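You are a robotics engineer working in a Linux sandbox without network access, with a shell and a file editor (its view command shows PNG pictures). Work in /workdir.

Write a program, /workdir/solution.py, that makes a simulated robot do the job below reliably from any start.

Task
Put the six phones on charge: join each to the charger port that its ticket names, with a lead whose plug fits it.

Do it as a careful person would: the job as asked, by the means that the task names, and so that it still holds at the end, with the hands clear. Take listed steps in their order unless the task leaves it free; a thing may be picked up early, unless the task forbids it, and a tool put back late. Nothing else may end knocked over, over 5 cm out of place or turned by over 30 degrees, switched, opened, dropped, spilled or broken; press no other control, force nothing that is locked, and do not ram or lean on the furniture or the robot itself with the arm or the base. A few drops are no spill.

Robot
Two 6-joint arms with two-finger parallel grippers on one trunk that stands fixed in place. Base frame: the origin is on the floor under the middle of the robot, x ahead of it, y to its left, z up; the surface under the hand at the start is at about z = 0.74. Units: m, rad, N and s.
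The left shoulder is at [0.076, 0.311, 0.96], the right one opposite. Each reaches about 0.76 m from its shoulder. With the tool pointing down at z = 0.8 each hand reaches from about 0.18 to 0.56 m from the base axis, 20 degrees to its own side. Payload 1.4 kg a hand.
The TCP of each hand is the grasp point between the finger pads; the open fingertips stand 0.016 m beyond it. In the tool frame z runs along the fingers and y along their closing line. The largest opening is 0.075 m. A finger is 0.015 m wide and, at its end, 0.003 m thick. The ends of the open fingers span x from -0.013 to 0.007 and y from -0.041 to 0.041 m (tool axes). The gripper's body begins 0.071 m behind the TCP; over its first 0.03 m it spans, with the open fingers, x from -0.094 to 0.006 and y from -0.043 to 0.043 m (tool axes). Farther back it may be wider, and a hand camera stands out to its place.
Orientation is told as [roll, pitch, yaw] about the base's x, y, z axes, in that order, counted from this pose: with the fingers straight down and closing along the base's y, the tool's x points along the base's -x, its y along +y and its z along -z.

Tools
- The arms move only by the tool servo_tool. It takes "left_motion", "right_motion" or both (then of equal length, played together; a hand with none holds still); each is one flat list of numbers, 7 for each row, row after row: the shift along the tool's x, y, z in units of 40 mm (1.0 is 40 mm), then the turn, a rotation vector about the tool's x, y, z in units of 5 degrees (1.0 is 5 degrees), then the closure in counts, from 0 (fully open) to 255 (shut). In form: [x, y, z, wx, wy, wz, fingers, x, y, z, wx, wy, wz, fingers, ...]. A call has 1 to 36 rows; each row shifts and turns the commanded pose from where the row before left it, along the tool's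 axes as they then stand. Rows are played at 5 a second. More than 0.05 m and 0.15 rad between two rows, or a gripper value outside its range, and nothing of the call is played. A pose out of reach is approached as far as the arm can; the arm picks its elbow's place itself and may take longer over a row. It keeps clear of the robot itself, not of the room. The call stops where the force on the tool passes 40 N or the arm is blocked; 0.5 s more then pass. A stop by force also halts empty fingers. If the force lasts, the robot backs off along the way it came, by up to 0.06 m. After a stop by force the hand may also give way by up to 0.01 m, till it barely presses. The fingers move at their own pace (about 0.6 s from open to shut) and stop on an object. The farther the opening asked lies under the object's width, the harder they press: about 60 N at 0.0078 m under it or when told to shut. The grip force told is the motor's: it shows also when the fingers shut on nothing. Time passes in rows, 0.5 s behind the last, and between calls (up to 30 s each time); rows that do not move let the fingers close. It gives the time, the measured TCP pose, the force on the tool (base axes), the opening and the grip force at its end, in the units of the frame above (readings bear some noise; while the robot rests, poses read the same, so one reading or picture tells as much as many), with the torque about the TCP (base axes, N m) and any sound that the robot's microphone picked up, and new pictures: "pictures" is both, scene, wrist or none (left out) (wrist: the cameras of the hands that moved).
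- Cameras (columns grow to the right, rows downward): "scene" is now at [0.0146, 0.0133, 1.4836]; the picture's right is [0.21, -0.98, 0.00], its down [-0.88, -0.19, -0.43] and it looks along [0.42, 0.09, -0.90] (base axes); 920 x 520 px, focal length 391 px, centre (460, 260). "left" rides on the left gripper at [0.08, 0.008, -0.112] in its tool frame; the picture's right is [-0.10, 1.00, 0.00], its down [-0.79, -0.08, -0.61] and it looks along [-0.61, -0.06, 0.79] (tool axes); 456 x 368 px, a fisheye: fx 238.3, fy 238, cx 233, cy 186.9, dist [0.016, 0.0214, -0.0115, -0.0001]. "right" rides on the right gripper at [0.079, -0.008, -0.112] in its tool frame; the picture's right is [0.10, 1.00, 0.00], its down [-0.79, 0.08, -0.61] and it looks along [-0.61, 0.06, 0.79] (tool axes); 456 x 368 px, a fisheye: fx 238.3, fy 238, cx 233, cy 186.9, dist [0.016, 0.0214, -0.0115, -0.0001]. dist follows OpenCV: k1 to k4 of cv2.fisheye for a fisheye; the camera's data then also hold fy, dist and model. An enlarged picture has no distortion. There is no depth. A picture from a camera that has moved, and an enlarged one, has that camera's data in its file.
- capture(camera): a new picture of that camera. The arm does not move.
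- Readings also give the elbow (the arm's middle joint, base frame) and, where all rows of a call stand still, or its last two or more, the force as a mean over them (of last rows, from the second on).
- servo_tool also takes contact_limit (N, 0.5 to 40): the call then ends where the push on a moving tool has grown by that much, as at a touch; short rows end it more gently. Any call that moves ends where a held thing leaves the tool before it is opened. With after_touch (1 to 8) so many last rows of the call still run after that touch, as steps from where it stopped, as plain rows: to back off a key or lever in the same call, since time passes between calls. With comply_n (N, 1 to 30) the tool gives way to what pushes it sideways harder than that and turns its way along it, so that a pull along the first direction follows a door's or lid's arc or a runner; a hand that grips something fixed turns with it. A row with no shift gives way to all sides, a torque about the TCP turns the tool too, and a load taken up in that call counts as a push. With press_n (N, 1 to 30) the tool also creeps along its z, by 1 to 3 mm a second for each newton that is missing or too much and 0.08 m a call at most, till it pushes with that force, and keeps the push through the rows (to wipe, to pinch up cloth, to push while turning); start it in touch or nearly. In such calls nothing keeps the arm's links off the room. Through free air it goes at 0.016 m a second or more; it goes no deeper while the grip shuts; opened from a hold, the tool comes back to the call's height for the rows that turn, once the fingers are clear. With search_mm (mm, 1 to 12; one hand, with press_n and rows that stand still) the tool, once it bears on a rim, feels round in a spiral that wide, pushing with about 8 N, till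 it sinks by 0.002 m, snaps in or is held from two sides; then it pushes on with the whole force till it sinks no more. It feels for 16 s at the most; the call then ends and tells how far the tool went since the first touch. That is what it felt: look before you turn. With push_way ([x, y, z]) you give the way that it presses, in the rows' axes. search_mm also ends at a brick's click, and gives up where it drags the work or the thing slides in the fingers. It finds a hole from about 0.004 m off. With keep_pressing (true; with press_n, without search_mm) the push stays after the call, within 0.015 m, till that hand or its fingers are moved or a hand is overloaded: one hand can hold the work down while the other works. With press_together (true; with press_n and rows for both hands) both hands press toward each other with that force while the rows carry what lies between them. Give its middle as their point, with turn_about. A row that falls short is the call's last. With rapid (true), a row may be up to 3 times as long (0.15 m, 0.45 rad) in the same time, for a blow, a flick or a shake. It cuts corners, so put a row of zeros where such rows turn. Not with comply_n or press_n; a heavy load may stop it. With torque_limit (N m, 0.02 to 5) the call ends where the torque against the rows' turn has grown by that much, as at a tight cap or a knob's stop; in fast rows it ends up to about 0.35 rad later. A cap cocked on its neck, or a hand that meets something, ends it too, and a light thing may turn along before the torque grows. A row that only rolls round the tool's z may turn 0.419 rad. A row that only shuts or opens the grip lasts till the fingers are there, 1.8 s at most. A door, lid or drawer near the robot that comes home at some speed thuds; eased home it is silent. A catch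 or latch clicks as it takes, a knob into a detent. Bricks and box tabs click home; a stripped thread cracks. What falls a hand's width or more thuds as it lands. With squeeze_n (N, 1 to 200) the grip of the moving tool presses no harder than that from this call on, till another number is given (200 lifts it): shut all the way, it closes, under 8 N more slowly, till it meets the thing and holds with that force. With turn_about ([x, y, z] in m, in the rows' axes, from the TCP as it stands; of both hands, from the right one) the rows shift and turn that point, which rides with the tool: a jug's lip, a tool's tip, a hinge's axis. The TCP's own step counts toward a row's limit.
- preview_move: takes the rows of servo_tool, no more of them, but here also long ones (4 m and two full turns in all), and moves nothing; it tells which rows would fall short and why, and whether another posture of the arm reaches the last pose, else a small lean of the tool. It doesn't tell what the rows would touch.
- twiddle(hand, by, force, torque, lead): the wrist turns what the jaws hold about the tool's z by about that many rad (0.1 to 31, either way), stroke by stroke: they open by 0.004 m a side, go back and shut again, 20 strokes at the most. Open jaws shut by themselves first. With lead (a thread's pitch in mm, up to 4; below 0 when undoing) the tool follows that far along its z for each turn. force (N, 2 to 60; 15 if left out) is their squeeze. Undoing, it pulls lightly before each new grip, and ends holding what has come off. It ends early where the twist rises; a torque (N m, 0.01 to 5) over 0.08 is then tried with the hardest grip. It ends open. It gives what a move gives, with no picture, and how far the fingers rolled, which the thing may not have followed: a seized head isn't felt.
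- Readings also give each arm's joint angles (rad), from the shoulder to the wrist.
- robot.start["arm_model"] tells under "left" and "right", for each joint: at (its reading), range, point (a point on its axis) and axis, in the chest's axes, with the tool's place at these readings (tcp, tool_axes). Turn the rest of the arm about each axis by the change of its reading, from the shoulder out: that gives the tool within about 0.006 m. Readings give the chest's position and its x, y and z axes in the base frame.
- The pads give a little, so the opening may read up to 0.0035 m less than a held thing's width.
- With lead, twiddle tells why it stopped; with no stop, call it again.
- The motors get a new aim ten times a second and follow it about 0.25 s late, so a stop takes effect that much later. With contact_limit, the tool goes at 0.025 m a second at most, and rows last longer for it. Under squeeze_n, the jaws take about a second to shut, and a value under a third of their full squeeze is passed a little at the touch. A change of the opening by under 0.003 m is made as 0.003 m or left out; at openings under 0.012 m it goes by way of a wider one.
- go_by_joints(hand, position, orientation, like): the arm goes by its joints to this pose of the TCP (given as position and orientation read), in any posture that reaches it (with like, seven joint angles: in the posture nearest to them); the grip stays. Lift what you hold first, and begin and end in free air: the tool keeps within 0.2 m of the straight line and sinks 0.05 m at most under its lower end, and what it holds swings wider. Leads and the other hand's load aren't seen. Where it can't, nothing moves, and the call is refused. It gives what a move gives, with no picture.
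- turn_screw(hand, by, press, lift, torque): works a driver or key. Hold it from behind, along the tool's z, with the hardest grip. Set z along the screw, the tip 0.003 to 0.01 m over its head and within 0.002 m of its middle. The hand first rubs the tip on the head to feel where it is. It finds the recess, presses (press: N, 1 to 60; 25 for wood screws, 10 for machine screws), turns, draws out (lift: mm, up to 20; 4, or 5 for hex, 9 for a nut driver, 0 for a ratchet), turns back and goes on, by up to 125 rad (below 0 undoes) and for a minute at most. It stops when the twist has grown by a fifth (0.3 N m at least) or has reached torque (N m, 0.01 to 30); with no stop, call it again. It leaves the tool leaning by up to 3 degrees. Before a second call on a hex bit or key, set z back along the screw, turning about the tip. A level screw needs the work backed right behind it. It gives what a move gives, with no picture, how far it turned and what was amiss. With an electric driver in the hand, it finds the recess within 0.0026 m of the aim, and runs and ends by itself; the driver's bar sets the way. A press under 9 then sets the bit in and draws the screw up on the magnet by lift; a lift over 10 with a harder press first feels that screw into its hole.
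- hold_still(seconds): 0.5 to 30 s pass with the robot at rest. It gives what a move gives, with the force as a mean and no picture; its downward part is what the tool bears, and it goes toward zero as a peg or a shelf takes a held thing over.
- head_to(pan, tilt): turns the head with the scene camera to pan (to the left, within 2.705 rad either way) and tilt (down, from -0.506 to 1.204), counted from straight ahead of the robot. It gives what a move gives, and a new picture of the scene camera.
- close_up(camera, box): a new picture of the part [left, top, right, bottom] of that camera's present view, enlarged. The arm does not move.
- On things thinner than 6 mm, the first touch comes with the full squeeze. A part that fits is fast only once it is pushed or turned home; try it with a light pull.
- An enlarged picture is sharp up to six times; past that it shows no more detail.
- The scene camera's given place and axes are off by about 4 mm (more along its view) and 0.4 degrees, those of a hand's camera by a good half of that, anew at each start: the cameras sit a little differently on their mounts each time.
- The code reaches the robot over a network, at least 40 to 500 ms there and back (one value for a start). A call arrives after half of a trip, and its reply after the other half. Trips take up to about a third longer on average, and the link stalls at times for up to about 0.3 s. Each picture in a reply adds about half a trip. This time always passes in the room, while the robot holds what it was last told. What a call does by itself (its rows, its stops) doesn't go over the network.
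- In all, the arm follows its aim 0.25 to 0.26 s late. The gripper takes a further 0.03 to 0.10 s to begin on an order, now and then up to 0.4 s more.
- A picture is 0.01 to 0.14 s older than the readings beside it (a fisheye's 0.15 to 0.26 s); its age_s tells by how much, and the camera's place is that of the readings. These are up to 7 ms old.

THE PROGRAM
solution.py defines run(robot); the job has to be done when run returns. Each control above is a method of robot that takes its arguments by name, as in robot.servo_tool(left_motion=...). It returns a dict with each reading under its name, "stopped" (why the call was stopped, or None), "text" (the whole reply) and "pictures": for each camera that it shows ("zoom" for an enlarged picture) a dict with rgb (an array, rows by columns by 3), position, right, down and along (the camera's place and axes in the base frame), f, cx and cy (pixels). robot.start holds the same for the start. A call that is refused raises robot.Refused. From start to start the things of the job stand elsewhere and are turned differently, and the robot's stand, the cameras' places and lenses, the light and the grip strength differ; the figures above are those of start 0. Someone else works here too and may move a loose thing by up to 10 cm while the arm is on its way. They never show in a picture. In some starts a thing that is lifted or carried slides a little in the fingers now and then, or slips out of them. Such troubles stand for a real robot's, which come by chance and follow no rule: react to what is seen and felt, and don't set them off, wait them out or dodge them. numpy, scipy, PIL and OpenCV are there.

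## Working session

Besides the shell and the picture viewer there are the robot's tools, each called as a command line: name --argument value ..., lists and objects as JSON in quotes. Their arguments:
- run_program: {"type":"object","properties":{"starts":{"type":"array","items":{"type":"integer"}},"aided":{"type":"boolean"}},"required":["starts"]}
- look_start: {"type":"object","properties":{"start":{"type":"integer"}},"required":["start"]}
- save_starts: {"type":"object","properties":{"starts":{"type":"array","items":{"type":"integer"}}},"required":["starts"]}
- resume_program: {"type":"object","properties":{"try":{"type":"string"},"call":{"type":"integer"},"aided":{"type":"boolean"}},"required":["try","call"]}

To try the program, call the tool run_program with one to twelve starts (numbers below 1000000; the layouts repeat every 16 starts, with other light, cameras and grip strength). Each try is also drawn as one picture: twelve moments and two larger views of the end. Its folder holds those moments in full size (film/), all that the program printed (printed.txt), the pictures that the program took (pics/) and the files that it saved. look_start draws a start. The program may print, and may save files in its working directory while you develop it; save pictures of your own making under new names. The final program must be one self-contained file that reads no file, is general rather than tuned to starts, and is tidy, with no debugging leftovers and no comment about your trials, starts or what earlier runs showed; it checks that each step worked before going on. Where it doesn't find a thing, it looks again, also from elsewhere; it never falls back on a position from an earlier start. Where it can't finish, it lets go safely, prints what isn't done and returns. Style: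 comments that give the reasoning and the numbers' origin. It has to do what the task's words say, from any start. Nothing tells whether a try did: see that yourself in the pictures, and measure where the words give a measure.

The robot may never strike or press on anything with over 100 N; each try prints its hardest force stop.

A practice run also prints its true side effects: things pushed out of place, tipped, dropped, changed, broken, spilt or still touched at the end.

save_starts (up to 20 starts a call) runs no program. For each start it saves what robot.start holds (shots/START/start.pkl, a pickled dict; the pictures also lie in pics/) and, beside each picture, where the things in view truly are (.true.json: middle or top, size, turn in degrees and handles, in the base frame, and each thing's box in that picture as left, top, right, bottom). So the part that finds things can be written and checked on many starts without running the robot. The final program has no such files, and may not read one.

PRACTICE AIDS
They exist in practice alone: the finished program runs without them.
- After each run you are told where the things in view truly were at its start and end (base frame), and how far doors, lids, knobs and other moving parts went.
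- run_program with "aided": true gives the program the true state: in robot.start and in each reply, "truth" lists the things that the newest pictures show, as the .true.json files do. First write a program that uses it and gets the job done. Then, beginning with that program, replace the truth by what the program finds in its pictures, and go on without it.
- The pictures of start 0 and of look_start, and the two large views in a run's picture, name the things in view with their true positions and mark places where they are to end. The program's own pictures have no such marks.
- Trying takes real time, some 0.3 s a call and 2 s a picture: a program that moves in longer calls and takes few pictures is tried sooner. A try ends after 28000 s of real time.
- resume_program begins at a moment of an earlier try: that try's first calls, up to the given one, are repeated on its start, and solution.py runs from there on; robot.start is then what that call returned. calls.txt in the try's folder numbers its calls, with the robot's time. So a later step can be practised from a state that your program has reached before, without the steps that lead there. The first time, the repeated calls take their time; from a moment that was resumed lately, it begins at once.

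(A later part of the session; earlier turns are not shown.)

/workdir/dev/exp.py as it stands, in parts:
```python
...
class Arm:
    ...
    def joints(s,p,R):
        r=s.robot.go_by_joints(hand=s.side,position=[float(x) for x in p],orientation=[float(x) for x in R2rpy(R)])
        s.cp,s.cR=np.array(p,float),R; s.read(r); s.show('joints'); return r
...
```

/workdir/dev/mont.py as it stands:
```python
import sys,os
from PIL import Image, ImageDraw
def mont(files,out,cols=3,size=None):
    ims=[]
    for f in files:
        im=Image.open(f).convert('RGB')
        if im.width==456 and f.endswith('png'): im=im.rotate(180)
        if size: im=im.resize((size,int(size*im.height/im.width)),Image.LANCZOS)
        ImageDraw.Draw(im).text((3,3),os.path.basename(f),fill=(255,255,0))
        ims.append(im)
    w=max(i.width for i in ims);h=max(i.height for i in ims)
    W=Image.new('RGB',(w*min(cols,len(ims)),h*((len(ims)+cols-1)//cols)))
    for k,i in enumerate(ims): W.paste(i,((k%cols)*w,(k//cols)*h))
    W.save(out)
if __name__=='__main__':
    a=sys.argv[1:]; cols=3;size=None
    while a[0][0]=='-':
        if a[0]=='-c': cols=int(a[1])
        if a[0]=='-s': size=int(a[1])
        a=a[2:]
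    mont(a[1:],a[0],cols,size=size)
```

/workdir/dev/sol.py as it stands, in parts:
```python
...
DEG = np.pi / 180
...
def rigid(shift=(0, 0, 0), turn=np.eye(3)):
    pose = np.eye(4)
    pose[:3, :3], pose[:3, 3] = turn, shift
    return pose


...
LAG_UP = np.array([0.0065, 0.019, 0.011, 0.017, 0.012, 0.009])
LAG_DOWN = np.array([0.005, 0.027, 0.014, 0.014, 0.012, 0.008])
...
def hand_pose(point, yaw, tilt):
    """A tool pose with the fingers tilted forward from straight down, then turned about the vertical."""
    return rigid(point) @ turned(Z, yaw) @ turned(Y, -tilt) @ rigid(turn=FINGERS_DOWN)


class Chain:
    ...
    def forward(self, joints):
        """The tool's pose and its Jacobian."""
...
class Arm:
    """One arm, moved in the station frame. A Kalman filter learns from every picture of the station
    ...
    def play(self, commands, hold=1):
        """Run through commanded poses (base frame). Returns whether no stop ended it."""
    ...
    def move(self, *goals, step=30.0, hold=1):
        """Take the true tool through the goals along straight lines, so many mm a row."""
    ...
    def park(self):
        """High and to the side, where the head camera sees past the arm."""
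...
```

```bash
cd /workdir && cat src/e_arm.py && cat solution.py && cat dev/build.py dev/dbg.py dev/rec.py dev/replay.py
```

```text
# ---------------------------------------------------------------- the arms

JOINTS = [0, 1, 3, 4, 5, 6]  # the third entry of the readings is no joint
FINGERS_DOWN = np.diag([-1.0, 1, -1])
# How far friction and sag leave each joint behind its command, going up and going down (rad).
LAG_UP = np.array([0.0065, 0.019, 0.011, 0.017, 0.012, 0.009])
LAG_DOWN = np.array([0.005, 0.027, 0.014, 0.014, 0.012, 0.008])
STIFFNESS = 1000 * np.array([80, 80, 80, 10, 10, 10.0])  # of the joints' servos, measured (N mm/rad)
FULL_OPENING = 75.0
# What sets the true hand off the read one: the joints' zeros and scales, their play, the arm's foot
# and the camera's mount. The spreads add up to the millimetres and degrees that the task states.
ZERO, SCALE, PLAY, FOOT, MOUNT = (slice(k, k + 6) for k in range(0, 30, 6))
ERROR_SPREAD = np.r_[np.array([0.6, 0.9, 0.9, 2.2, 2.0, 3.0]) * DEG, [0.015] * 6, [0.002] * 3, [0.003] * 3,
                     [7.0] * 3, [1.0 * DEG] * 3, [2.3] * 3, [0.25 * DEG] * 3]
MIDDLE_POSTURE = np.array([0, 0.9, 1.6, 0.5, 1.57, 0])


def hand_pose(point, yaw, tilt):
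    """A tool pose with the fingers tilted forward from straight down, then turned about the vertical."""
    return rigid(point) @ turned(Z, yaw) @ turned(Y, -tilt) @ rigid(turn=FINGERS_DOWN)


class Chain:
    """An arm's kinematics in the base frame, as its readings have them."""

    def __init__(self, start, side):
        model = start["arm_model"][side]
        chest = rigid(1000 * np.array(start["chest position"]),
                      Rotation.from_matrix(np.transpose(start["chest axes"])).as_matrix())
        axes = np.array(model["axis"])[JOINTS] @ chest[:3, :3].T
        self.axes = axes / np.linalg.norm(axes, axis=1, keepdims=True)
        self.points = carry(chest, 1000 * np.array(model["point"])[JOINTS])
        self.rest = np.array(model["at"])[JOINTS]
        self.limits = np.array(model["range"])[JOINTS]
        self.tool = chest @ rigid(1000 * np.array(model["tcp"]),
                                  Rotation.from_matrix(np.transpose(model["tool_axes"])).as_matrix())

    def forward(self, joints):
        """The tool's pose and its Jacobian."""
        pose, axes, points = np.eye(4), [], []
        turns = Rotation.from_rotvec(self.axes * (joints - self.rest)[:, None]).as_matrix()
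        for axis, point, turn in zip(self.axes, self.points, turns):
            axes.append(pose[:3, :3] @ axis)
            points.append(carry(pose, point))
            pose = pose @ rigid(point - turn @ point, turn)
        pose = pose @ self.tool
        return pose, np.vstack([np.cross(axes, pose[:3, 3] - np.array(points)).T, np.transpose(axes)])

    def solve(self, goal, joints):
        """The joints nearest to the given ones that put the tool at the goal, or None."""
        for _ in range(25):
            pose, jacobian = self.forward(joints)
            error = np.r_[goal[:3, 3] - pose[:3, 3], as_six(goal @ inverse(pose))[3:]]
            step = np.linalg.lstsq(jacobian, error, rcond=None)[0]
            if np.abs(step).max() < 1e-6:
                return joints
            joints = np.clip(joints + step * min(1, 0.4 / np.abs(step).max()), *self.limits.T)
        return None


class Arm:
    """One arm, moved in the station frame. A Kalman filter learns from every picture of the station
    how the true hand differs from the read one; moves lead the goal by the joints' known lag."""

    def __init__(self, robot, side):
        self.robot, self.side = robot, side
        self.sign = 1 if side == "left" else -1
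        self.chain = Chain(robot.start, side)
        self.foot = np.eye(4)  # the base frame in the station frame
        self.errors, self.doubt = np.zeros(30), np.diag(ERROR_SPREAD ** 2)
        self.joints = self.chain.rest
        self.read(robot.start)
        self.command = self.reading
        self.closure = 0.0
        self.lens = robot.start["pictures"][side]
        self.mount = inverse(self.reading) @ camera_pose(self.lens)

    def read(self, reply):
        turn = Rotation.from_euler("xyz", reply[self.side + "_orientation"]).as_matrix() @ FINGERS_DOWN
        self.opening = 1000 * reply[self.side + "_grip_width"]
        self.follow(rigid(1000 * np.array(reply[self.side + "_position"]), turn),
                    np.array(reply[self.side + "_joint angles"])[JOINTS])

    def follow(self, reading, roughly):
        self.reading = reading
        joints = self.chain.solve(reading, roughly)  # the pose is told more finely than the angles
        joints = roughly if joints is None else joints
        # What a picture showed of a joint's play fades as that joint moves on.
        fade = np.ones(30)
        fade[PLAY] = np.exp(-np.abs(joints - self.joints) / 0.015)
        self.errors = self.errors * fade
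        self.doubt = self.doubt * np.outer(fade, fade) + np.diag((1 - fade ** 2) * ERROR_SPREAD ** 2)
        self.joints = joints

    def base(self, errors):
        shoulder = self.chain.points[0]
        return self.foot @ rigid(shoulder) @ motion(errors[FOOT]) @ rigid(-shoulder)

    def true_pose(self, errors):
        joints = self.joints + errors[ZERO] + errors[PLAY] + errors[SCALE] * (self.joints - MIDDLE_POSTURE)
        return self.base(errors) @ self.chain.forward(joints)[0]

    @property
    def pose(self):
        return self.true_pose(self.errors)

    def joints_for(self, goal, near=None):
        """The readings at which the true tool is at a goal, or None if it is out of reach."""
        errors = self.errors
        joints = self.chain.solve(inverse(self.base(errors)) @ goal, MIDDLE_POSTURE if near is None else near)
        if joints is None:
            return None
        return (joints - errors[ZERO] - errors[PLAY] + errors[SCALE] * MIDDLE_POSTURE) / (1 + errors[SCALE])

    def reaches(self, goal):
        """Whether the goal leaves every joint, the elbow above all, room to correct and to push."""
        joints = self.joints_for(goal)
        return joints is not None and joints[2] > 0.5 and np.abs(joints - self.chain.limits.T).min() > 0.12

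    def play(self, commands, hold=1):
        """Run through commanded poses (base frame). Returns whether no stop ended it."""
        rows = []
        for command in commands:
            six = as_six(inverse(self.command) @ command)
            count = int(max(np.linalg.norm(six[:3]) / 48, np.linalg.norm(six[3:]) / 0.145)) + 1  # a row's limits
            for k in range(count, 0, -1):
                following = between(self.command, command, 1 / k)
                six = as_six(inverse(self.command) @ following)
                rows.append([*(six[:3] / 40), *(six[3:] / (5 * DEG)), self.closure])
                self.command = following
        rows += [[0] * 6 + [self.closure]] * hold
        for k in range(0, len(rows), 36):
            reply = self.robot.servo_tool(**{self.side + "_motion": np.ravel(rows[k:k + 36]).astype(float).tolist()})
            self.read(reply)
            if reply["stopped"]:
                DBG('stopped:', reply["stopped"])
                self.command = self.reading  # a stop drops what was commanded
                return False
        return True

    def lead(self, joints, travel):
        """The joint commands that leave the arm at `joints` after this travel."""
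        way = np.clip(travel / 0.003, -1, 1)
        return joints + (LAG_UP - LAG_DOWN) / 2 + way * (LAG_UP + LAG_DOWN) / 2

    def move(self, *goals, step=30.0, hold=1):
        """Take the true tool through the goals along straight lines, so many mm a row."""
        commands, pose, joints = [], self.pose, self.joints
        for goal in goals:
            six = as_six(inverse(pose) @ goal)
            count = int(max(np.linalg.norm(six[:3]) / step, np.linalg.norm(six[3:]) / 0.11)) + 1
            for k in range(1, count + 1):
                following = self.joints_for(between(pose, goal, k / count), joints)
                if following is None:
                    raise Setback("out of reach")
                commands.append(self.chain.forward(self.lead(following, (following - joints) * count))[0])
                joints = following
            pose = goal
        if not self.play(commands, hold):
            raise Setback("the arm was stopped")

    def grip(self, opening):
        self.closure = float(np.clip(255 * (1 - opening / FULL_OPENING), 0, 255))
        self.play([], hold=2)

    def park(self):
        """High and to the side, where the head camera sees past the arm."""
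        place = [0.25, 0.5 * self.sign, 1.0]
        joints = self.chain.solve(hand_pose(1000 * np.array(place), 0, 0), MIDDLE_POSTURE)
        reply = self.robot.go_by_joints(hand=self.side, position=place, orientation=[0, 0, 0],
                                        like=np.insert(joints, 2, 0).tolist())
        self.read(reply)
        self.command = self.reading if reply["stopped"] else hand_pose(1000 * np.array(place), 0, 0)

    def camera(self, errors):
        return self.true_pose(errors) @ self.mount @ motion(errors[MOUNT])

    def look(self, point, width):
        """An enlarged picture from the hand's camera that is about so many mm wide at a point."""
        seen = carry(inverse(self.camera(self.errors)), point)
        lens, size = self.lens, np.array(self.lens["rgb"].shape[1::-1])
        angle = np.arctan2(np.linalg.norm(seen[:2]), seen[2])
        radius = lens["f"] * angle * (1 + np.dot(lens["dist"], angle ** np.arange(2, 10, 2)))
        middle = (lens["cx"], lens["cy"]) + radius * seen[:2] / np.linalg.norm(seen[:2])
        half = np.clip(lens["f"] * np.arctan(width / 2 / np.linalg.norm(seen)), size[0] / 12, size[1] / 2)
        middle = np.clip(middle, half, size - half)
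        reply = self.robot.close_up(camera=self.side, box=[int(v) for v in np.r_[middle - half, middle + half]])
        view = View(reply["pictures"]["zoom"])
        self.follow(view.told @ inverse(self.mount), self.joints)
        view.pose = self.camera(self.errors)
        return view

    def fingers(self):
        """Convex solids that hold the two fingers with a little to spare (station frame)."""
        pose, solids = self.pose, []
        for sign in (1, -1):
            levels = [corners(xs, sign * (self.opening / 2 + np.array([-0.7, thick])), [z]) for xs, thick, z in
                      (((-6, 8), 5, 18), ((-30, 8), 14, -14), ((-85, 8), 45, -70))]
            solids += [carry(pose, np.vstack(levels[:2])), carry(pose, np.vstack(levels[1:]))]
        return solids

    def locate(self, view, station, hidden=(), least=25):
        """Correct the arm's model by the station's edges in a picture just taken."""
        before = self.camera(self.errors)
        slopes = np.transpose([as_six(self.camera(self.errors + step) @ inverse(before)) / 1e-5
                               for step in 1e-5 * np.eye(30)])
        doubt = slopes @ self.doubt @ slopes.T
        left, count, share = station.locate(view, doubt, self.fingers() + list(hidden))
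        good = count >= least and share > 0.4
        if good:
            gain = self.doubt @ slopes.T @ np.linalg.inv(doubt)
            for _ in range(3):  # the first corrections are too large to be linear
                self.errors = self.errors + gain @ as_six(view.pose @ inverse(self.camera(self.errors)))
            self.doubt = self.doubt - gain @ (doubt - left) @ gain.T
        view.pose = self.camera(self.errors)
        SHOW('locate', self, view, station, hidden, before, doubt, count, share)
        return good
import sys,pickle; sys.path.insert(0,'/workdir/dev')
from sol import *
from rec import Rec
import dbg
def run(robot):
    rng=np.random.default_rng(0); log=[]
    arms=[Arm(robot,s) for s in ('left','right')]
    for a in arms: a.park()
    for a in arms:
      a.foot=rigid((-543,-20,-740)); s=a.sign; H=lambda p:hand_pose(p,0,30*DEG)
      a.move(hand_pose((-150,s*200,130),0,30*DEG))
      for P in ((-60,s*300,70),(-60,-s*30,70)):
        P=np.array(P,float); a.move(H(P),hold=4)
        for k in range(45):
            size=(1,3,10)[k%3]; d=rng.normal(size=3); d*=size/np.linalg.norm(d)
            g=a.pose[:3,3]+d
            if np.linalg.norm(g-P)>15: g-=2*d
            q0=a.joints; qd=a.joints_for(H(g),q0); n=(1,6)[(k//3)%2]
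            cmds=[a.chain.forward(a.lead(q0+(qd-q0)*i/n,qd-q0))[0] for i in range(0 if n>1 else 1,n+1)]
            a.play(cmds,hold=3); log.append((a.side,P[1],size,n,q0,qd,a.lead(qd,qd-q0),a.joints,a.pose[:3,3]-g))
      a.move(hand_pose((-150,s*200,130),0,30*DEG)); a.park()
    pickle.dump(log,open('log.pkl','wb'))
import glob,sys
src=''.join(open(f).read() for f in sorted(glob.glob('/workdir/src/?_*.py')))
open('/workdir/dev/sol.py','w').write(src+'\n\nDBG = print\nSHOW = lambda *a, **k: None\n')
"""Overlays and logs (development only)."""
import sol, cv2, numpy as np, os
from sol import *
np.set_printoptions(precision=2,suppress=True,linewidth=200)
state=dict(robot=None,dir='ov',save=True,verbose=True)
def n(): return getattr(state['robot'],'n',0)
def dbg(*a): print(f'[{n()}]',*a)
def save(tag,im,flip):
    if not state['save']: return
    os.makedirs(state['dir'],exist_ok=True)
    im=im.clip(0,255).astype(np.uint8)
    if flip: im=im[::-1,::-1]
    k=0
    while os.path.exists(f"{state['dir']}/{n():04d}{'abcdefghijklmnopqrstuvwxyz'[k%26]*(1+k//26)}_{tag}.jpg"): k+=1
    cv2.imwrite(f"{state['dir']}/{n():04d}{'abcdefghijklmnopqrstuvwxyz'[k%26]*(1+k//26)}_{tag}.jpg",im[...,::-1],[cv2.IMWRITE_JPEG_QUALITY,93,cv2.IMWRITE_JPEG_SAMPLING_FACTOR,cv2.IMWRITE_JPEG_SAMPLING_FACTOR_444])
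def dots(im,uv,col,r=1.0):
    for u,v in uv:
        if abs(u)<5000 and abs(v)<5000: cv2.circle(im,(int(round(u*8)),int(round(v*8))),int(r*8),col,-1,cv2.LINE_AA,3)
def show(tag,*a):
    if tag=='locate':
        arm,view,station,hidden,before,doubt,count,share=a
        tp=arm.pose[:3,3]; d=view.pose@inverse(before); S=np.c_[np.eye(3),np.cross(tp,np.eye(3))]
        if state['verbose']: dbg('locate',arm.side,'at',tp.round(0),'n',count,'share %.2f'%share,'d',carry(d,tp)-tp,as_six(d)[3:]/DEG,'sig',np.sqrt(np.diag(S@doubt@S.T)))
        im=view.rgb.clip(0,255).astype(np.uint8); m=view.cover(arm.fingers()+list(hidden))
        cv2.drawContours(im,cv2.findContours(m,cv2.RETR_LIST,cv2.CHAIN_APPROX_NONE)[0],-1,(0,200,255),1)
        dots(im,view.project(station.edges()[:,:3]),(255,0,255)); save('loc',im,True)
    elif tag=='plug':
        view,pose,pts,agree=a
        if view.size[0]>500 and not state.get('scene'): return
        im=view.rgb.clip(0,255).astype(np.uint8); uv=view.project(carry(pose,pts))
        if len(pts): dots(im,uv[agree],(0,255,0),.7); dots(im,uv[~agree],(255,0,0),.7)
        save('plug',im,view.size[0]<500)
    elif tag=='image': save(a[0],a[1],False)
def install(robot,**kw):
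    state.update(robot=robot,**kw); sol.DBG=dbg; sol.SHOW=show
"""Recorder / replayer of robot calls (development only)."""
import pickle, cv2, numpy as np
def pack(r):
    r=dict(r); ps={}
    for k,p in (r.get('pictures') or {}).items():
        p=dict(p); p['rgb']=cv2.imencode('.png',np.ascontiguousarray(p['rgb']),[cv2.IMWRITE_PNG_COMPRESSION,1])[1].tobytes(); ps[k]=p
    r['pictures']=ps; return r
def unpack(r):
    r=dict(r); ps={}
    for k,p in r['pictures'].items():
        p=dict(p); p['rgb']=cv2.imdecode(np.frombuffer(p['rgb'],np.uint8),1); ps[k]=p
    r['pictures']=ps; return r
class Rec:
    def __init__(s,robot):
        s.robot=robot; s.start=robot.start; s.Refused=robot.Refused; s.f=open('rec.pkl','wb'); s.n=0; s.last=robot.start
        pickle.dump(('start',{},pack(robot.start)),s.f)
    def __getattr__(s,name):
        def call(**kw):
            r=getattr(s.robot,name)(**kw); s.n+=1; s.last=r
            pickle.dump((name,kw,pack(r)),s.f); s.f.flush(); return r
        return call
def load(run):
    out=[]
    with open(run+'/rec.pkl','rb') as f:
        while True:
            try: out.append(pickle.load(f))
            except EOFError: return out
class Replay:
    class Refused(Exception): pass
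    def __init__(s,run): s.log=load(run); s.start=unpack(s.log[0][2]); s.n=0; s.last=s.start
    def __getattr__(s,name):
        def call(**kw):
            s.n+=1
            if s.n>=len(s.log): raise SystemExit('end of record')
            if s.log[s.n][0]!=name: raise SystemExit(f'diverged at {s.n}: {name} vs {s.log[s.n][0]}')
            s.last=unpack(s.log[s.n][2]); return s.last
        return call
import sys,os,runpy,shutil; sys.path.insert(0,'/workdir/dev')
import rec,dbg
run=sys.argv[1]; R=rec.Replay(run); rec.Rec=lambda r:r
shutil.rmtree('/workdir/v/ov',ignore_errors=True); dbg.state['dir']='/workdir/v/ov'
runpy.run_path('/workdir/solution.py')['run'](R)
```

View /workdir/start0/pics/000_scene.png

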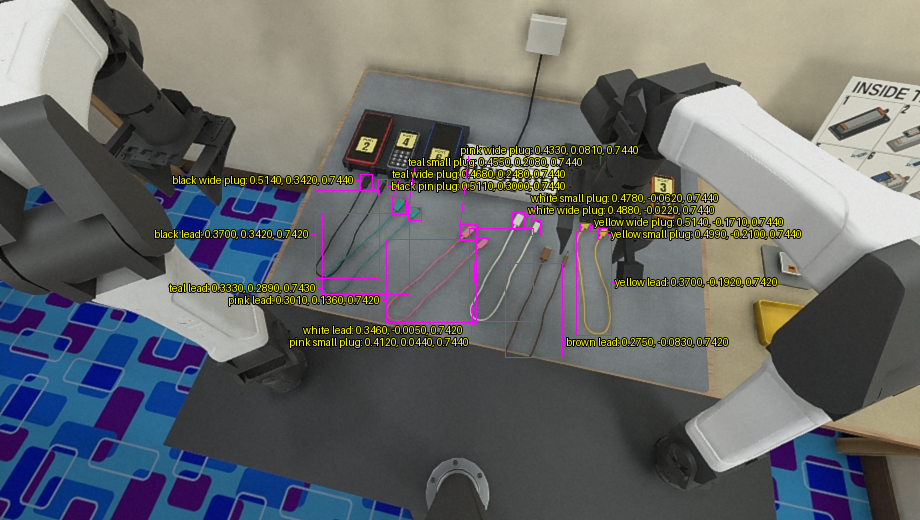

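```bash
cd /workdir && ls runs && cat dev/t4.py && cat dev/exp.py | head -120 && ls runs/015_start3 runs/015_start3/pics | head -50
```

```text
002_start0
003_start0
004_start0
004_start1
005_start2
006_start0
007_start0
008_start0
009_start0
010_start0
011_start0
011_start21
011_start3
012_start1
012_start12
012_start2
012_start6
012_start7
013_start1
013_start6
014_start3
014_start6
015_start3
016_start3
017_start3
017_start40
import sys,time; sys.path.insert(0,'/workdir/dev')
from sol import *
import sol
from rec import *
np.set_printoptions(precision=2,suppress=True,linewidth=200)
tiles=[]
def show(tag,view,pose,pts,agree):
    uv=view.project(carry(pose,pts)); c=uv.mean(0); h=int(30*view.f/900); k=200/(2*h)
    M=np.array([[k,0,100-k*c[0]],[0,k,100-k*c[1]]]); im=cv2.warpAffine(view.rgb,M,(200,200),flags=cv2.INTER_CUBIC).clip(0,255).astype(np.uint8)
    for p,a in zip(uv@M[:,:2].T+M[:,2],agree): im[int(round(p[1])),int(round(p[0]))]=(0,255,0) if a else (255,0,0)
    tiles.append(im)
sol.SHOW=show
masks=[]
for run in ('013_start1','013_start6','012_start7','012_start12'):
    log=[unpack(l[2]) for l in load(f'runs/{run}')]
    vs=[View(l['pictures']['zoom']) for l in log if 'zoom' in l['pictures']]
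    T=find_charger(View(log[3]['pictures']['scene']))
    for v in vs: v.pose=inverse(T)@v.told
    c=vs[1] if len(vs)==3 else vs[0]
    Station().locate(c,spread(6,(.5,.5,2))); C=c.pose@inverse(c.told)
    vs=vs[-3:]
    for v in vs: v.pose=C@v.told
    plan=lattice(np.arange(-260,-10,1.),np.arange(-420,420,1.),5)
    im=flatten(vs,plan); mat=np.median(im[im.sum(2)>0],0); t=time.time(); mm=np.zeros(im.shape)
    for col in COLOURS:
        m=likeness(im/mat,col).astype(np.float32); m[im.sum(2)==0]=0; mm+=m[...,None]*np.array(COLOURS[col])*135
        cs={k:plug_candidates(m,k) for k in SHAPES}
        out=''
        for k in ('wide','pin' if col in('black','brown') else 'small'):
            sc,r,cc,yaw=cs[k][0]; sh=SHAPES[k]
            g=rigid(plan[r,cc]*(1,1,0)+Z*sh.height/2)@turned(Z,yaw)@rigid(-sh.middle)
            v=max(vs,key=lambda v:-abs(v.project(g[:3,3])[0]-460))
            p,cov,sh_=fit_plug(v,mat,col,k,g,spread((3,3,.5),(3,2,6)),(3,2,1,1))
            out+=' %s %.2f %s %.0f'%(k,sh_,carry(inverse(C)@p,[(sh.tip-sh.length)/2,0,0]).round(0),heading(p)/DEG-90)
        print(col,{k:[round(float(x[0]),2) for x in v[:3]] for k,v in cs.items()},out)
    print(time.time()-t); masks.append(mm[::-1,::-1])
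A=np.vstack([np.hstack(tiles[i:i+12][0::2]+tiles[i:i+12][1::2][:3]) for i in range(0,48,12)])
B=np.vstack([np.hstack(masks[:2]),np.hstack(masks[2:])]).clip(0,255).astype(np.uint8); B=np.pad(B,((0,0),(0,120),(0,0)))
cv2.imwrite('v/a.png',np.vstack([A,B])[...,::-1])
import numpy as np, pickle, os, time
from scipy.spatial.transform import Rotation as Rot
np.set_printoptions(precision=4,suppress=True,linewidth=200)
R0=np.diag([-1.,1,-1])
def rpy2R(rpy): return Rot.from_euler('xyz',rpy).as_matrix()@R0
def R2rpy(R): return Rot.from_matrix(R@R0.T).as_euler('xyz')
def ori(tilt,yaw): return rpy2R([0,-np.radians(tilt),np.radians(yaw)])
def proj(p,X):
    d=np.array(X)-p['position']; z=d@p['along']
    x,y=(d@p['right'])/z,(d@p['down'])/z
    if p.get('model')=='fisheye':
        r=np.hypot(x,y); th=np.arctan(r); k=p['dist']
        s=th*(1+k[0]*th**2+k[1]*th**4+k[2]*th**6+k[3]*th**8)/r; x*=s;y*=s
    return p['cx']+p['f']*x, p['cy']+p['f']*y
class Arm:
    def __init__(s,robot,side):
        s.robot,s.side=robot,side; s.read(robot.start); s.cp,s.cR=s.p.copy(),s.R.copy(); s.g=0
    def read(s,r):
        s.r=r; s.p=np.array(r[s.side+'_position']); s.R=rpy2R(r[s.side+'_orientation']); s.F=np.array(r[s.side+'_force']); s.w=r[s.side+'_grip_width']
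    def show(s,tag=''):
        print(tag,'t',s.r['time'],'p',s.p,'err mm',np.round((s.p-s.cp)*1e3,1),'rot',np.round(np.degrees(Rot.from_matrix(s.R@s.cR.T).as_rotvec()),1),'F',s.F,'w',s.w,s.r[s.side+'_grasp_force'],'stop',s.r['stopped'])
    def move(s,p=None,R=None,g=None,step=0.03,hold=0,tag='',**kw):
        p=s.cp if p is None else np.array(p,float); R=s.cR if R is None else R
        if g is not None: s.g=g
        rv=Rot.from_matrix(s.cR.T@R).as_rotvec()
        n=int(max(1,np.ceil(np.linalg.norm(p-s.cp)/step),np.ceil(np.linalg.norm(rv)/0.12)))
        rows=[];Rk=s.cR
        for k in range(n):
            rows+=list(Rk.T@(p-s.cp)/n/0.04)+list(np.degrees(rv)/n/5)+[s.g]
            Rk=Rk@Rot.from_rotvec(rv/n).as_matrix()
        rows+=[0,0,0,0,0,0,s.g]*hold
        r=s.robot.servo_tool(**{s.side+'_motion':[float(x) for x in rows]},**kw)
        s.cp,s.cR=p,R; s.read(r); s.show(tag)
        if r['stopped']: s.cp,s.cR=s.p.copy(),s.R.copy()
        return r
    def joints(s,p,R):
        r=s.robot.go_by_joints(hand=s.side,position=[float(x) for x in p],orientation=[float(x) for x in R2rpy(R)])
        s.cp,s.cR=np.array(p,float),R; s.read(r); s.show('joints'); return r
def zoom(robot,cam,p,X,k=6):
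    u,v=proj(p,X); h,w=p['rgb'].shape[:2]
    return robot.close_up(camera=cam,box=[int(u-w/2/k),int(v-h/2/k),int(u+w/2/k),int(v+h/2/k)])['pictures']['zoom']
IDX=[0,1,3,4,5,6]
class Kin:
    def __init__(s,m):
        s.ax=np.array(m['axis'],float)[IDX]; s.ax/=np.linalg.norm(s.ax,axis=1)[:,None]
        s.pt=np.array(m['point'],float)[IDX]+[0,0,0.96]; s.q0=np.array(m['at'])[IDX]; s.rg=np.array(m['range'])[IDX]
        s.tcp=np.array(m['tcp'])+[0,0,0.96]; s.R0=Rot.from_matrix(np.array(m['tool_axes']).T).as_matrix()
    def fk(s,q,jac=False):
        R=np.eye(3); t=np.zeros(3); A=[];P=[]
        rs=Rot.from_rotvec(s.ax*(q-s.q0)[:,None]).as_matrix()
        for a,p,r in zip(s.ax,s.pt,rs):
            A.append(R@a);P.append(R@p+t)
            t=R@(p-r@p)+t; R=R@r
        p=R@s.tcp+t
        if jac: return p,R@s.R0,np.vstack([np.cross(A,p-np.array(P)).T,np.array(A).T])
        return p,R@s.R0
    def ik(s,p,R,q):
        q=np.array(q,float)
        for i in range(30):
            pp,RR,J=s.fk(q,True); e=np.r_[p-pp,Rot.from_matrix(R@RR.T).as_rotvec()]
            dq=np.linalg.solve(J.T@J+1e-6*np.eye(6),J.T@e); q+=dq*min(1,0.3/ (np.abs(dq).max()+1e-12))
            if np.abs(dq).max()<1e-7: break
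        return q
UP=np.array([.0065,.019,.011,.017,.012,.009]); DN=np.array([.005,.027,.014,.014,.012,.008])
class JArm(Arm):
    def __init__(s,robot,side,model=None,cmd=None):
        s.K=Kin((model or robot.start['arm_model'])[side]); super().__init__(robot,side)
        if cmd: s.cp,s.cR,s.g=cmd
    def read(s,r):
        super().read(r); s.q=s.K.ik(s.p,s.R,np.array(r[s.side+'_joint angles'])[IDX])
    def show(s,tag=''):
        if tag is not None: super().show(tag)
    def goto(s,p,R,g=None,tol=1e-3,n=6,tag='',**kw):
        p=np.array(p,float); qd=s.K.ik(p,R,s.q)
        for i in range(n):
            d=qd-s.q; w=np.clip(d/0.003,-1,1)
            qc=qd+np.where(w>0,UP,DN)*w+(1-abs(w))*(UP-DN)/2
            r=s.move(*s.K.fk(qc),g=g,tag=None,hold=1,**kw)
            e=s.p-p
            print(tag,i,'err',np.round(e*1e3,1),np.round(np.degrees(Rot.from_matrix(s.R@R.T).as_rotvec()),1),'F',s.F,r['stopped'])
            if np.linalg.norm(e)<tol or r['stopped']: break
        return r
    def save(s): pickle.dump((s.cp,s.cR,s.g),open(f'/workdir/dev/cmd_{s.side}.pkl','wb'))
def model(n): return pickle.load(open(f'/workdir/shots/{n}/start.pkl','rb'))['arm_model']
def cmd(side): return pickle.load(open(f'/workdir/dev/cmd_{side}.pkl','rb'))
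def wz(robot,A,off,k=4):
    # zoom of own camera at a point in the tool frame
    m=1 if A.side=='left' else -1
    p=dict(position=np.array([.08,.008*m,-.112]),right=np.array([-.1*m,1,0]),down=np.array([-.79,-.08*m,-.61]),along=np.array([-.61,-.06*m,.79]),f=238.3,cx=233,cy=186.9,model='fisheye',dist=[0.016,0.0214,-0.0115,-0.0001])
    u,v=proj(p,np.array(off)); h=228/k
    return robot.close_up(camera=A.side,box=[int(u-h),int(v-h),int(u+h),int(v+h)])['pictures']['zoom']
KP=np.array([80,80,80,10,10,10.])
def push(A,p,R,F,tip,tag='',hold=1,show=True,**kw):
    qd=A.K.ik(np.array(p,float),R,A.q); _,_,J=A.K.fk(qd,True)
    F=np.array(F,float); tau=J.T@np.r_[F,np.cross(R@tip,F)]
    d=qd-A.q; w=np.clip(d/0.003,-1,1)
    qc=qd+np.where(w>0,UP,DN)*w+(1-abs(w))*(UP-DN)/2+tau/KP
    r=A.move(*A.K.fk(qc),tag=None,hold=hold,**kw)
    J=A.K.fk(A.q,True)[2]; tm=J.T@np.r_[A.F,r[A.side+'_ft_torque']]
    if show: print(tag,'tip',np.round((A.p+A.R@tip)*1e3,1),'rot',np.round(np.degrees(Rot.from_matrix(A.R@R.T).as_rotvec()),1),'F',A.F,'kp',np.round(tm/(A.q-qc)),r['stopped'] or '')
    return r

def camof(A):
    m=1 if A.side=='left' else -1
    C=np.array([[-.1*m,1,0],[-.79,-.08*m,-.61],[-.61,-.06*m,.79]]).T; C=A.R@Rot.from_matrix(C).as_matrix()
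    return dict(position=A.p+A.R@[.08,.008*m,-.112],right=C[:,0],down=C[:,1],along=C[:,2],f=238.3,cx=233,cy=186.9,model='fisheye',dist=[0.016,0.0214,-0.0115,-0.0001])
def wlook(robot,A,X,k):
    u,v=proj(camof(A),X); h=228/k; u=np.clip(u,h,456-h); v=np.clip(v,h,368-h) if h<184 else 184
    return robot.close_up(camera=A.side,box=[int(u-h),int(max(0,v-h)),int(u+h),int(min(368,v+h))])['pictures']['zoom']
runs/015_start3:
calls.txt
film
film.png
ov
pics
printed.txt
rec.pkl
solution.py

runs/015_start3/pics:
000_left.json
000_left.png
000_right.json
000_right.png
000_scene.json
000_scene.png
003_scene.json
003_scene.png
004_zoom.json
004_zoom.png
005_zoom.json
005_zoom.png
006_zoom.json
006_zoom.png
007_zoom.json
007_zoom.png
010_zoom.json
010_zoom.png
012_zoom.json
012_zoom.png
013_zoom.json
013_zoom.png
015_zoom.json
015_zoom.png
019_zoom.json
019_zoom.png
021_zoom.json
021_zoom.png
024_zoom.json
024_zoom.png
027_zoom.json
027_zoom.png
029_zoom.json
029_zoom.png
034_zoom.json
034_zoom.png
037_zoom.json
037_zoom.png
038_zoom.json
```

```bash
cd /workdir && ls runs/009_start0/pics runs/010_start0/pics runs/008_start0/pics | grep png | tr '\n' ' '; cat runs/010_start0/solution.py; cat runs/010_start0/printed.txt | tail -40; cat runs/015_start3/solution.py
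```

```text
060_scene.png 061_right.png 069_zoom.png 070_zoom.png 073_zoom.png 074_zoom.png 077_zoom.png 078_zoom.png 061_scene.png 062_right.png 066_zoom.png 067_zoom.png 074_zoom.png 075_zoom.png 082_zoom.png 083_zoom.png 087_zoom.png 088_zoom.png 061_scene.png 062_right.png 073_zoom.png 074_zoom.png 081_zoom.png 082_zoom.png 089_zoom.png 090_zoom.png 094_zoom.png 095_zoom.png import sys; sys.path.insert(0,'/workdir/dev')
from exp import *
def run(robot):
    L=JArm(robot,'left',model(0),cmd('left_b')); Rt=JArm(robot,'right',model(0),cmd('right_b'))
    pr=robot.capture(camera='right')['pictures']['right']
    R=ori(30,0); tip=R.T@[0.03,0,-0.011]
    def look(): wz(robot,L,[0,0,0.016],5); zoom(robot,'right',pr,[0.53,0.072,0.77],5)
    for x in np.arange(0.504,0.521,0.002):
        push(L,[x,0.0735,0.783],R,[0,0,0],tip,tag=f'{x:.3f}')
    look()
    for f in [2,4,6,8,10,12,15,18,21,24]:
        push(L,[L.p[0]+0.003,0.0735,0.783],R,[f,0,0],tip,tag=str(f))
        if f in (10,24): look()
    push(L,L.p-[0.004,0,0],L.R,[0,0,0],tip)
    L.move(g=170,hold=3)
    look()
    L.save(); Rt.save()
0.504 tip [531.8  74.1 770.5] rot [ 0.1  0.4 -0.1] F [-4.5  2.   0.5] kp [ 15. -44.  88. -77.   2.  -6.] 
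0.506 tip [533.9  73.3 772.5] rot [ 0.1  0.2 -0.1] F [-4.4  2.2  0.9] kp [   3.  -20.   84. -284.  -12.  -17.] 
0.508 tip [537.5  71.6 772.8] rot [-0.1 -0.1 -0.1] F [-5.3  3.   1.1] kp [  -23.   -24.   138. -1738.    17.    -5.] 
0.510 tip [537.1  73.2 772.3] rot [0.  0.1 0. ] F [-4.7  3.2  0.6] kp [-48. -24.  68. -62.  27.  -8.] 
0.512 tip [538.5  73.5 771.7] rot [ 0.3  0.3 -0.3] F [-5.3  3.   0.7] kp [ -19.  -28.   85. -102.   15.  -22.] 
0.514 tip [540.2  73.5 771.8] rot [ 0.3  0.4 -0.1] F [-6.6  3.3  0.7] kp [  1. -37. 113. 484.   8. 114.] 
0.516 tip [541.   73.2 771.5] rot [ 0.4  0.6 -0.2] F [-8.   3.2  2.8] kp [ 31.  -3.  96.  70.   2. -10.] 
0.518 tip [541.2  73.2 771.5] rot [ 0.5  0.8 -0.3] F [-8.9  3.2  2.6] kp [ 41. -12.  94.  71.  -5.  -7.] 
0.520 tip [541.8  73.  771.7] rot [ 0.6  1.1 -0.3] F [-8.5  3.   3.3] kp [37.  5. 87. 48. -2. -5.] 
2 tip [542.5  73.6 772.9] rot [ 0.6  0.8 -0.2] F [ 2.7 -3.2  0.7] kp [ 66. -29.  93. -10.  14.  -9.] 
4 tip [543.6  73.5 772.5] rot [ 0.3  0.5 -0.2] F [-2.  -2.4  1.5] kp [  83. -131. 1441.    1.   18.  -13.] 
6 tip [544.4  73.6 772.5] rot [ 0.3  0.4 -0.1] F [-7.5  0.4  2.7] kp [61. -0. 65. 10. 10. 21.] 
8 tip [546.3  73.5 772.6] rot [0.2 0.2 0. ] F [-15.7   2.9   1.8] kp [  72. -505.  113.   18.   14.  -14.] 
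10 tip [547.4  73.8 773.1] rot [ 0.2  0.1 -0.1] F [-17.6   2.8   1.4] kp [  75. -529.   95.   17.   13.  -21.] 
12 tip [548.8  74.  773.2] rot [ 0.1  0.  -0.1] F [-18.8   3.8   1. ] kp [   62. -1867.    89.    16.    10.    50.] 
15 tip [553.9  74.2 773.7] rot [-0.1 -0.4  0.2] F [-20.8   2.6  -0.6] kp [ 78. 399.  98.  16.  11. -35.] 
18 tip [555.   74.3 774.1] rot [ 0.2 -0.   0.3] F [-26.8   4.5   1.9] kp [ 67. 392.  91.  16.  10.  -8.] 
21 tip [550.5  73.1 772.7] rot [ 0.2  0.8 -0.3] F [-2.5  0.1  1.7] kp [  7. -60.   2.   1.   1.   4.] stopped in row 3 (left hand): the arm was blocked; the commanded pose is now the measured one
24 tip [550.3  73.3 772.6] rot [-0.1  0.7  0.9] F [ 0.8 -2.4  1.9] kp [ 14. -37. -14.  -1.   2.   4.] 
 tip [381.7  98.7 745.9] rot [ 8.2 29.5 -7.3] F [ 2.8 -1.2 -0.9] kp [-4.  7. -7. -2. -1. -3.] 
 t 64.5 p [0.3569 0.1007 0.7702] err mm [-162.   32.  -25.] rot [ 9.2 32.2 -7.8] F [ 2.6 -1.8 -1.6] w 0.0248 0.0 stop None
import sys; sys.path.insert(0,'/workdir/dev')
from sol import *
from rec import Rec
import dbg
def run(robot):
    robot=Rec(robot); dbg.install(robot)
    arms=[Arm(robot,s) for s in ('left','right')]
    for a in arms: a.park()
    h=Head(robot); h.survey()
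    for a in arms:
        a.foot=h.correction; s=a.sign
        a.move(hand_pose((-150,s*200,130),0,30*DEG),hand_pose((-100,s*20,75),0,30*DEG))
        a.locate(a.look((10,0,40),260),h.station)
        for p,yaw,at in (((-45,0,52),0,(0,0,35)),((-60,s*250,55),0,(20,s*250,35)),((-140,s*200,50),-s*35,(10,s*60,35)),((-130,s*60,50),s*35,(10,s*170,35)),((-45,-s*60,50),0,(0,-s*60,35)),((-120,0,45),0,(0,0,35))):
            T=hand_pose(p,yaw*DEG,30*DEG); a.move(T); print('   err',a.pose[:3,3]-T[:3,3])
            a.locate(a.look(at,240),h.station)
            if p[1]==0 and p[0]==-45:
                a.look(carry(a.pose,(0,0,10)),110); a.grip(20); a.locate(a.look(carry(a.pose,(0,0,5)),60),h.station); a.grip(75)
        print(a.errors[ZERO]/DEG,a.errors[FOOT][:3],a.errors[FOOT][3:]/DEG,a.errors[MOUNT][:3])
        a.move(hand_pose((-150,s*200,130),0,30*DEG)); a.park()
```

```bash
cd /workdir && python3 dev/mont.py -c 4 v/a.png runs/010_start0/pics/0{73,74,81,82,89,90,94,95}_zoom.png runs/015_start3/pics/0{10,12,13,15}_zoom.png
```

```text
(no output)
```

View /workdir/v/a.png

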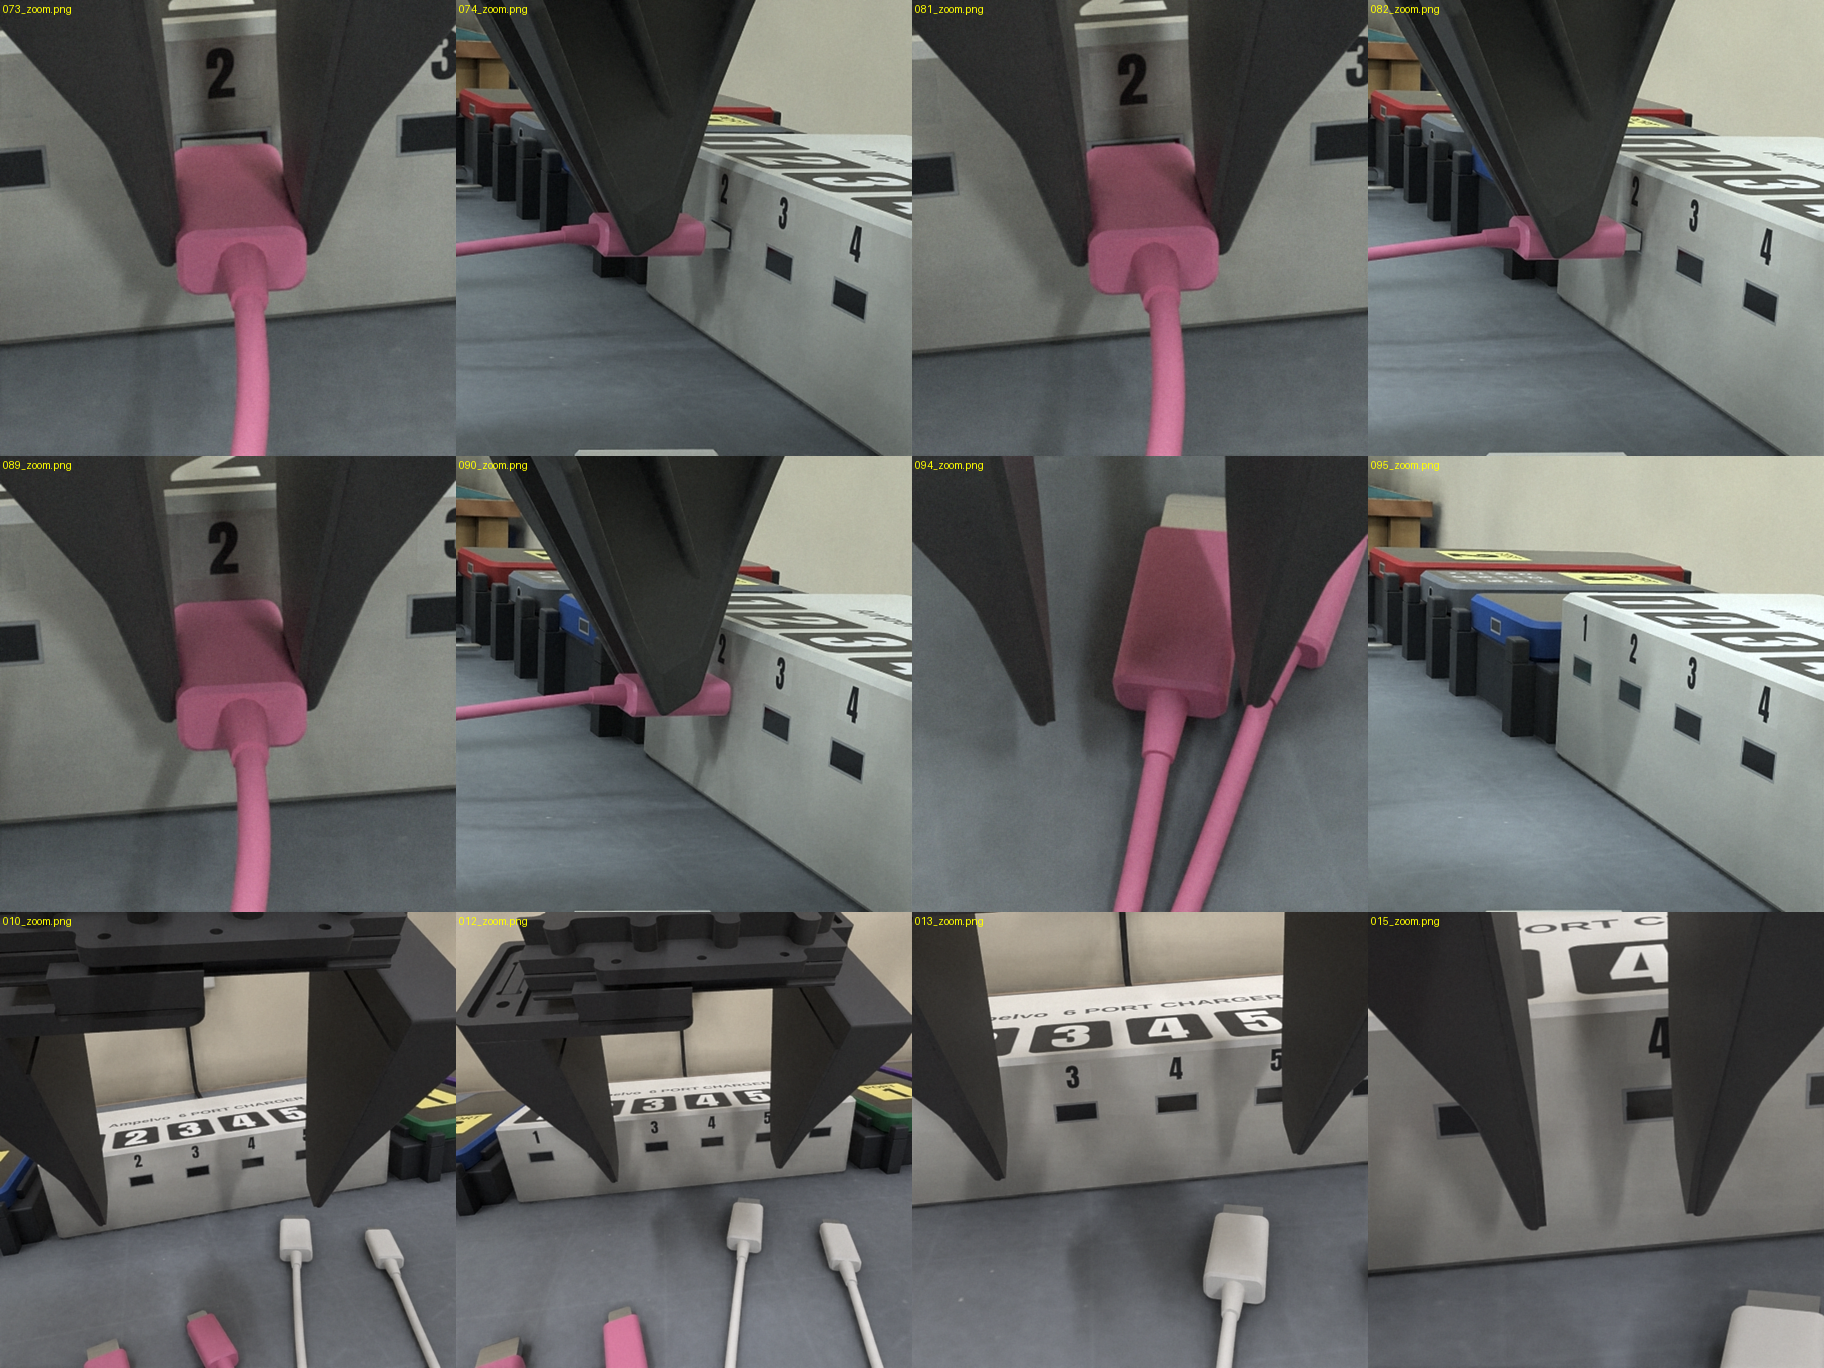

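```bash
cd /workdir && cat dev/plot.py && cat > solution.py <<'EOF'
import sys,pickle,time; sys.path.insert(0,'/workdir/dev')
from sol import *
def run(robot):
    log=[]; rng=np.random.default_rng(1)
    arms=[Arm(robot,s) for s in ('left','right')]
    for a in arms: a.park()
    a=arms[0]
    a.foot=rigid((-543,-20,-740)); s=a.sign; H=lambda p:hand_pose(p,0,30*DEG)
    a.move(hand_pose((-150,s*200,130),0,30*DEG))
    a.move(H((-60,s*200,80)),hold=4)
    q0=a.joints.copy(); amp=(LAG_UP+LAG_DOWN)/2+0.015; mid=q0+(LAG_UP-LAG_DOWN)/2
    t=time.time()
    us=np.r_[np.linspace(0,1,16),np.linspace(1,-1,31)[1:],np.linspace(-1,1,31)[1:],np.linspace(1,0,16)[1:]]
    sg=np.array([1,1,-1,1,1,1])
    for u in us:
        qc=mid+u*amp*sg; a.play([a.chain.forward(qc)[0]],hold=1); log.append(('loop',qc,a.joints))
    print(time.time()-t); t=time.time()
    lag=(LAG_UP+LAG_DOWN)/2
    for mode in range(3):
      for k in range(20):
        qd=q0+rng.normal(size=6)*0.004; c=qd+(LAG_UP-LAG_DOWN)/2
        if mode==0: seq=[(-1)**i*A for i,A in enumerate(np.linspace(3.0,0.8,14))]
        if mode==1: seq=[(-1)**i*A for i,A in enumerate(np.linspace(1.8,0.6,10)) for _ in range(2)]
        if mode==2: seq=[-2,-2,-2,-2,-1,0,0.5,0.7,0.85,1,1]
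        a.play([a.chain.forward(c+A*lag*sg)[0] for A in seq]+([a.chain.forward(c)[0]] if mode<2 else []),hold=1); log.append((mode,qd,a.joints))
    print(time.time()-t)
    J=a.chain.forward(q0)[1]
    pickle.dump((log,J),open('log.pkl','wb'))
EOF
python3 dev/build.py
```

```text
import numpy as np, cv2
COL=[(200,0,0),(0,0,220),(0,150,0),(0,140,255),(200,0,200),(150,150,0),(0,0,0),(120,120,120)]
def panel(series,title='',w=600,h=280,dots=False):
    im=np.full((h,w,3),255,np.uint8)
    xs=np.concatenate([np.asarray(s[0],float) for s in series]); ys=np.concatenate([np.asarray(s[1],float) for s in series])
    x0,x1,y0,y1=np.nanmin(xs),np.nanmax(xs),np.nanmin(ys),np.nanmax(ys)
    if x1==x0:x1+=1
    if y1==y0:y1+=1
    X=lambda x:int(50+(x-x0)/(x1-x0)*(w-60)); Y=lambda y:int(h-20-(y-y0)/(y1-y0)*(h-40))
    for y in np.linspace(y0,y1,5):
        cv2.line(im,(50,Y(y)),(w-10,Y(y)),(225,225,225)); cv2.putText(im,f'{y:.3g}',(0,Y(y)+4),0,0.38,(0,0,0))
    for x in np.linspace(x0,x1,5): cv2.putText(im,f'{x:.3g}',(X(x)-15,h-5),0,0.38,(0,0,0))
    if y0<0<y1: cv2.line(im,(50,Y(0)),(w-10,Y(0)),(150,150,150))
    for k,s in enumerate(series):
        pts=[(X(a),Y(b)) for a,b in zip(s[0],s[1]) if np.isfinite(b)]
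        if not dots: cv2.polylines(im,[np.array(pts,np.int32)],False,COL[k%8],1,cv2.LINE_AA)
        for p in pts: cv2.circle(im,p,2,COL[k%8],-1)
    cv2.putText(im,title,(55,13),0,0.45,(0,0,0)); return im
def grid(ps,cols,out):
    while len(ps)%cols: ps.append(np.full_like(ps[0],255))
    cv2.imwrite(out,np.vstack([np.hstack(ps[i:i+cols]) for i in range(0,len(ps),cols)]))
```

run_program --starts '[3]'

```text
start 3: the program ran to its end; ended at 345 s after 155 calls; force stops 0; side effects: none; picture: runs/018_start3/film.png
truly, at the start (base frame, m): white lead middle [0.354, 0.02, 0.744]; white wide plug middle [0.498, -0.008, 0.744], turned -109.0 degrees; white small plug middle [0.477, -0.046, 0.744], turned -106.0 degrees; black lead middle [0.358, 0.369, 0.742]; black wide plug middle [0.498, 0.394, 0.744], turned -88.0 degrees; black pin plug middle [0.504, 0.352, 0.744], turned -88.0 degrees; yellow lead middle [0.301, -0.305, 0.742]; yellow wide plug middle [0.407, -0.209, 0.744], turned -56.0 degrees; yellow small plug middle [0.431, -0.244, 0.744], turned -56.0 degrees; teal lead middle [0.331, 0.234, 0.742]; teal wide plug middle [0.469, 0.198, 0.744], turned -113.0 degrees; teal small plug middle [0.453, 0.159, 0.744], turned -113.0 degrees; pink lead middle [0.296, 0.034, 0.743]; pink wide plug middle [0.428, 0.087, 0.744], turned -77.0 degrees; pink small plug middle [0.44, 0.049, 0.744], turned -76.0 degrees; brown lead middle [0.261, -0.032, 0.742]
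truly, at the end (base frame, m): white lead middle [0.354, 0.02, 0.744]; white wide plug middle [0.498, -0.008, 0.744], turned -109.0 degrees; white small plug middle [0.477, -0.046, 0.744], turned -106.0 degrees; black lead middle [0.358, 0.369, 0.742]; black wide plug middle [0.498, 0.394, 0.744], turned -88.0 degrees; black pin plug middle [0.504, 0.352, 0.744], turned -88.0 degrees; yellow lead middle [0.301, -0.305, 0.742]; yellow wide plug middle [0.407, -0.209, 0.744], turned -56.0 degrees; yellow small plug middle [0.431, -0.244, 0.744], turned -56.0 degrees; teal lead middle [0.331, 0.234, 0.742]; teal wide plug middle [0.469, 0.198, 0.744], turned -113.0 degrees; teal small plug middle [0.453, 0.159, 0.744], turned -113.0 degrees; pink lead middle [0.296, 0.034, 0.743]; pink wide plug middle [0.428, 0.087, 0.744], turned -77.0 degrees; pink small plug middle [0.44, 0.049, 0.744], turned -76.0 degrees; brown lead middle [0.261, -0.032, 0.742]
24.122187614440918
55.44984579086304
```

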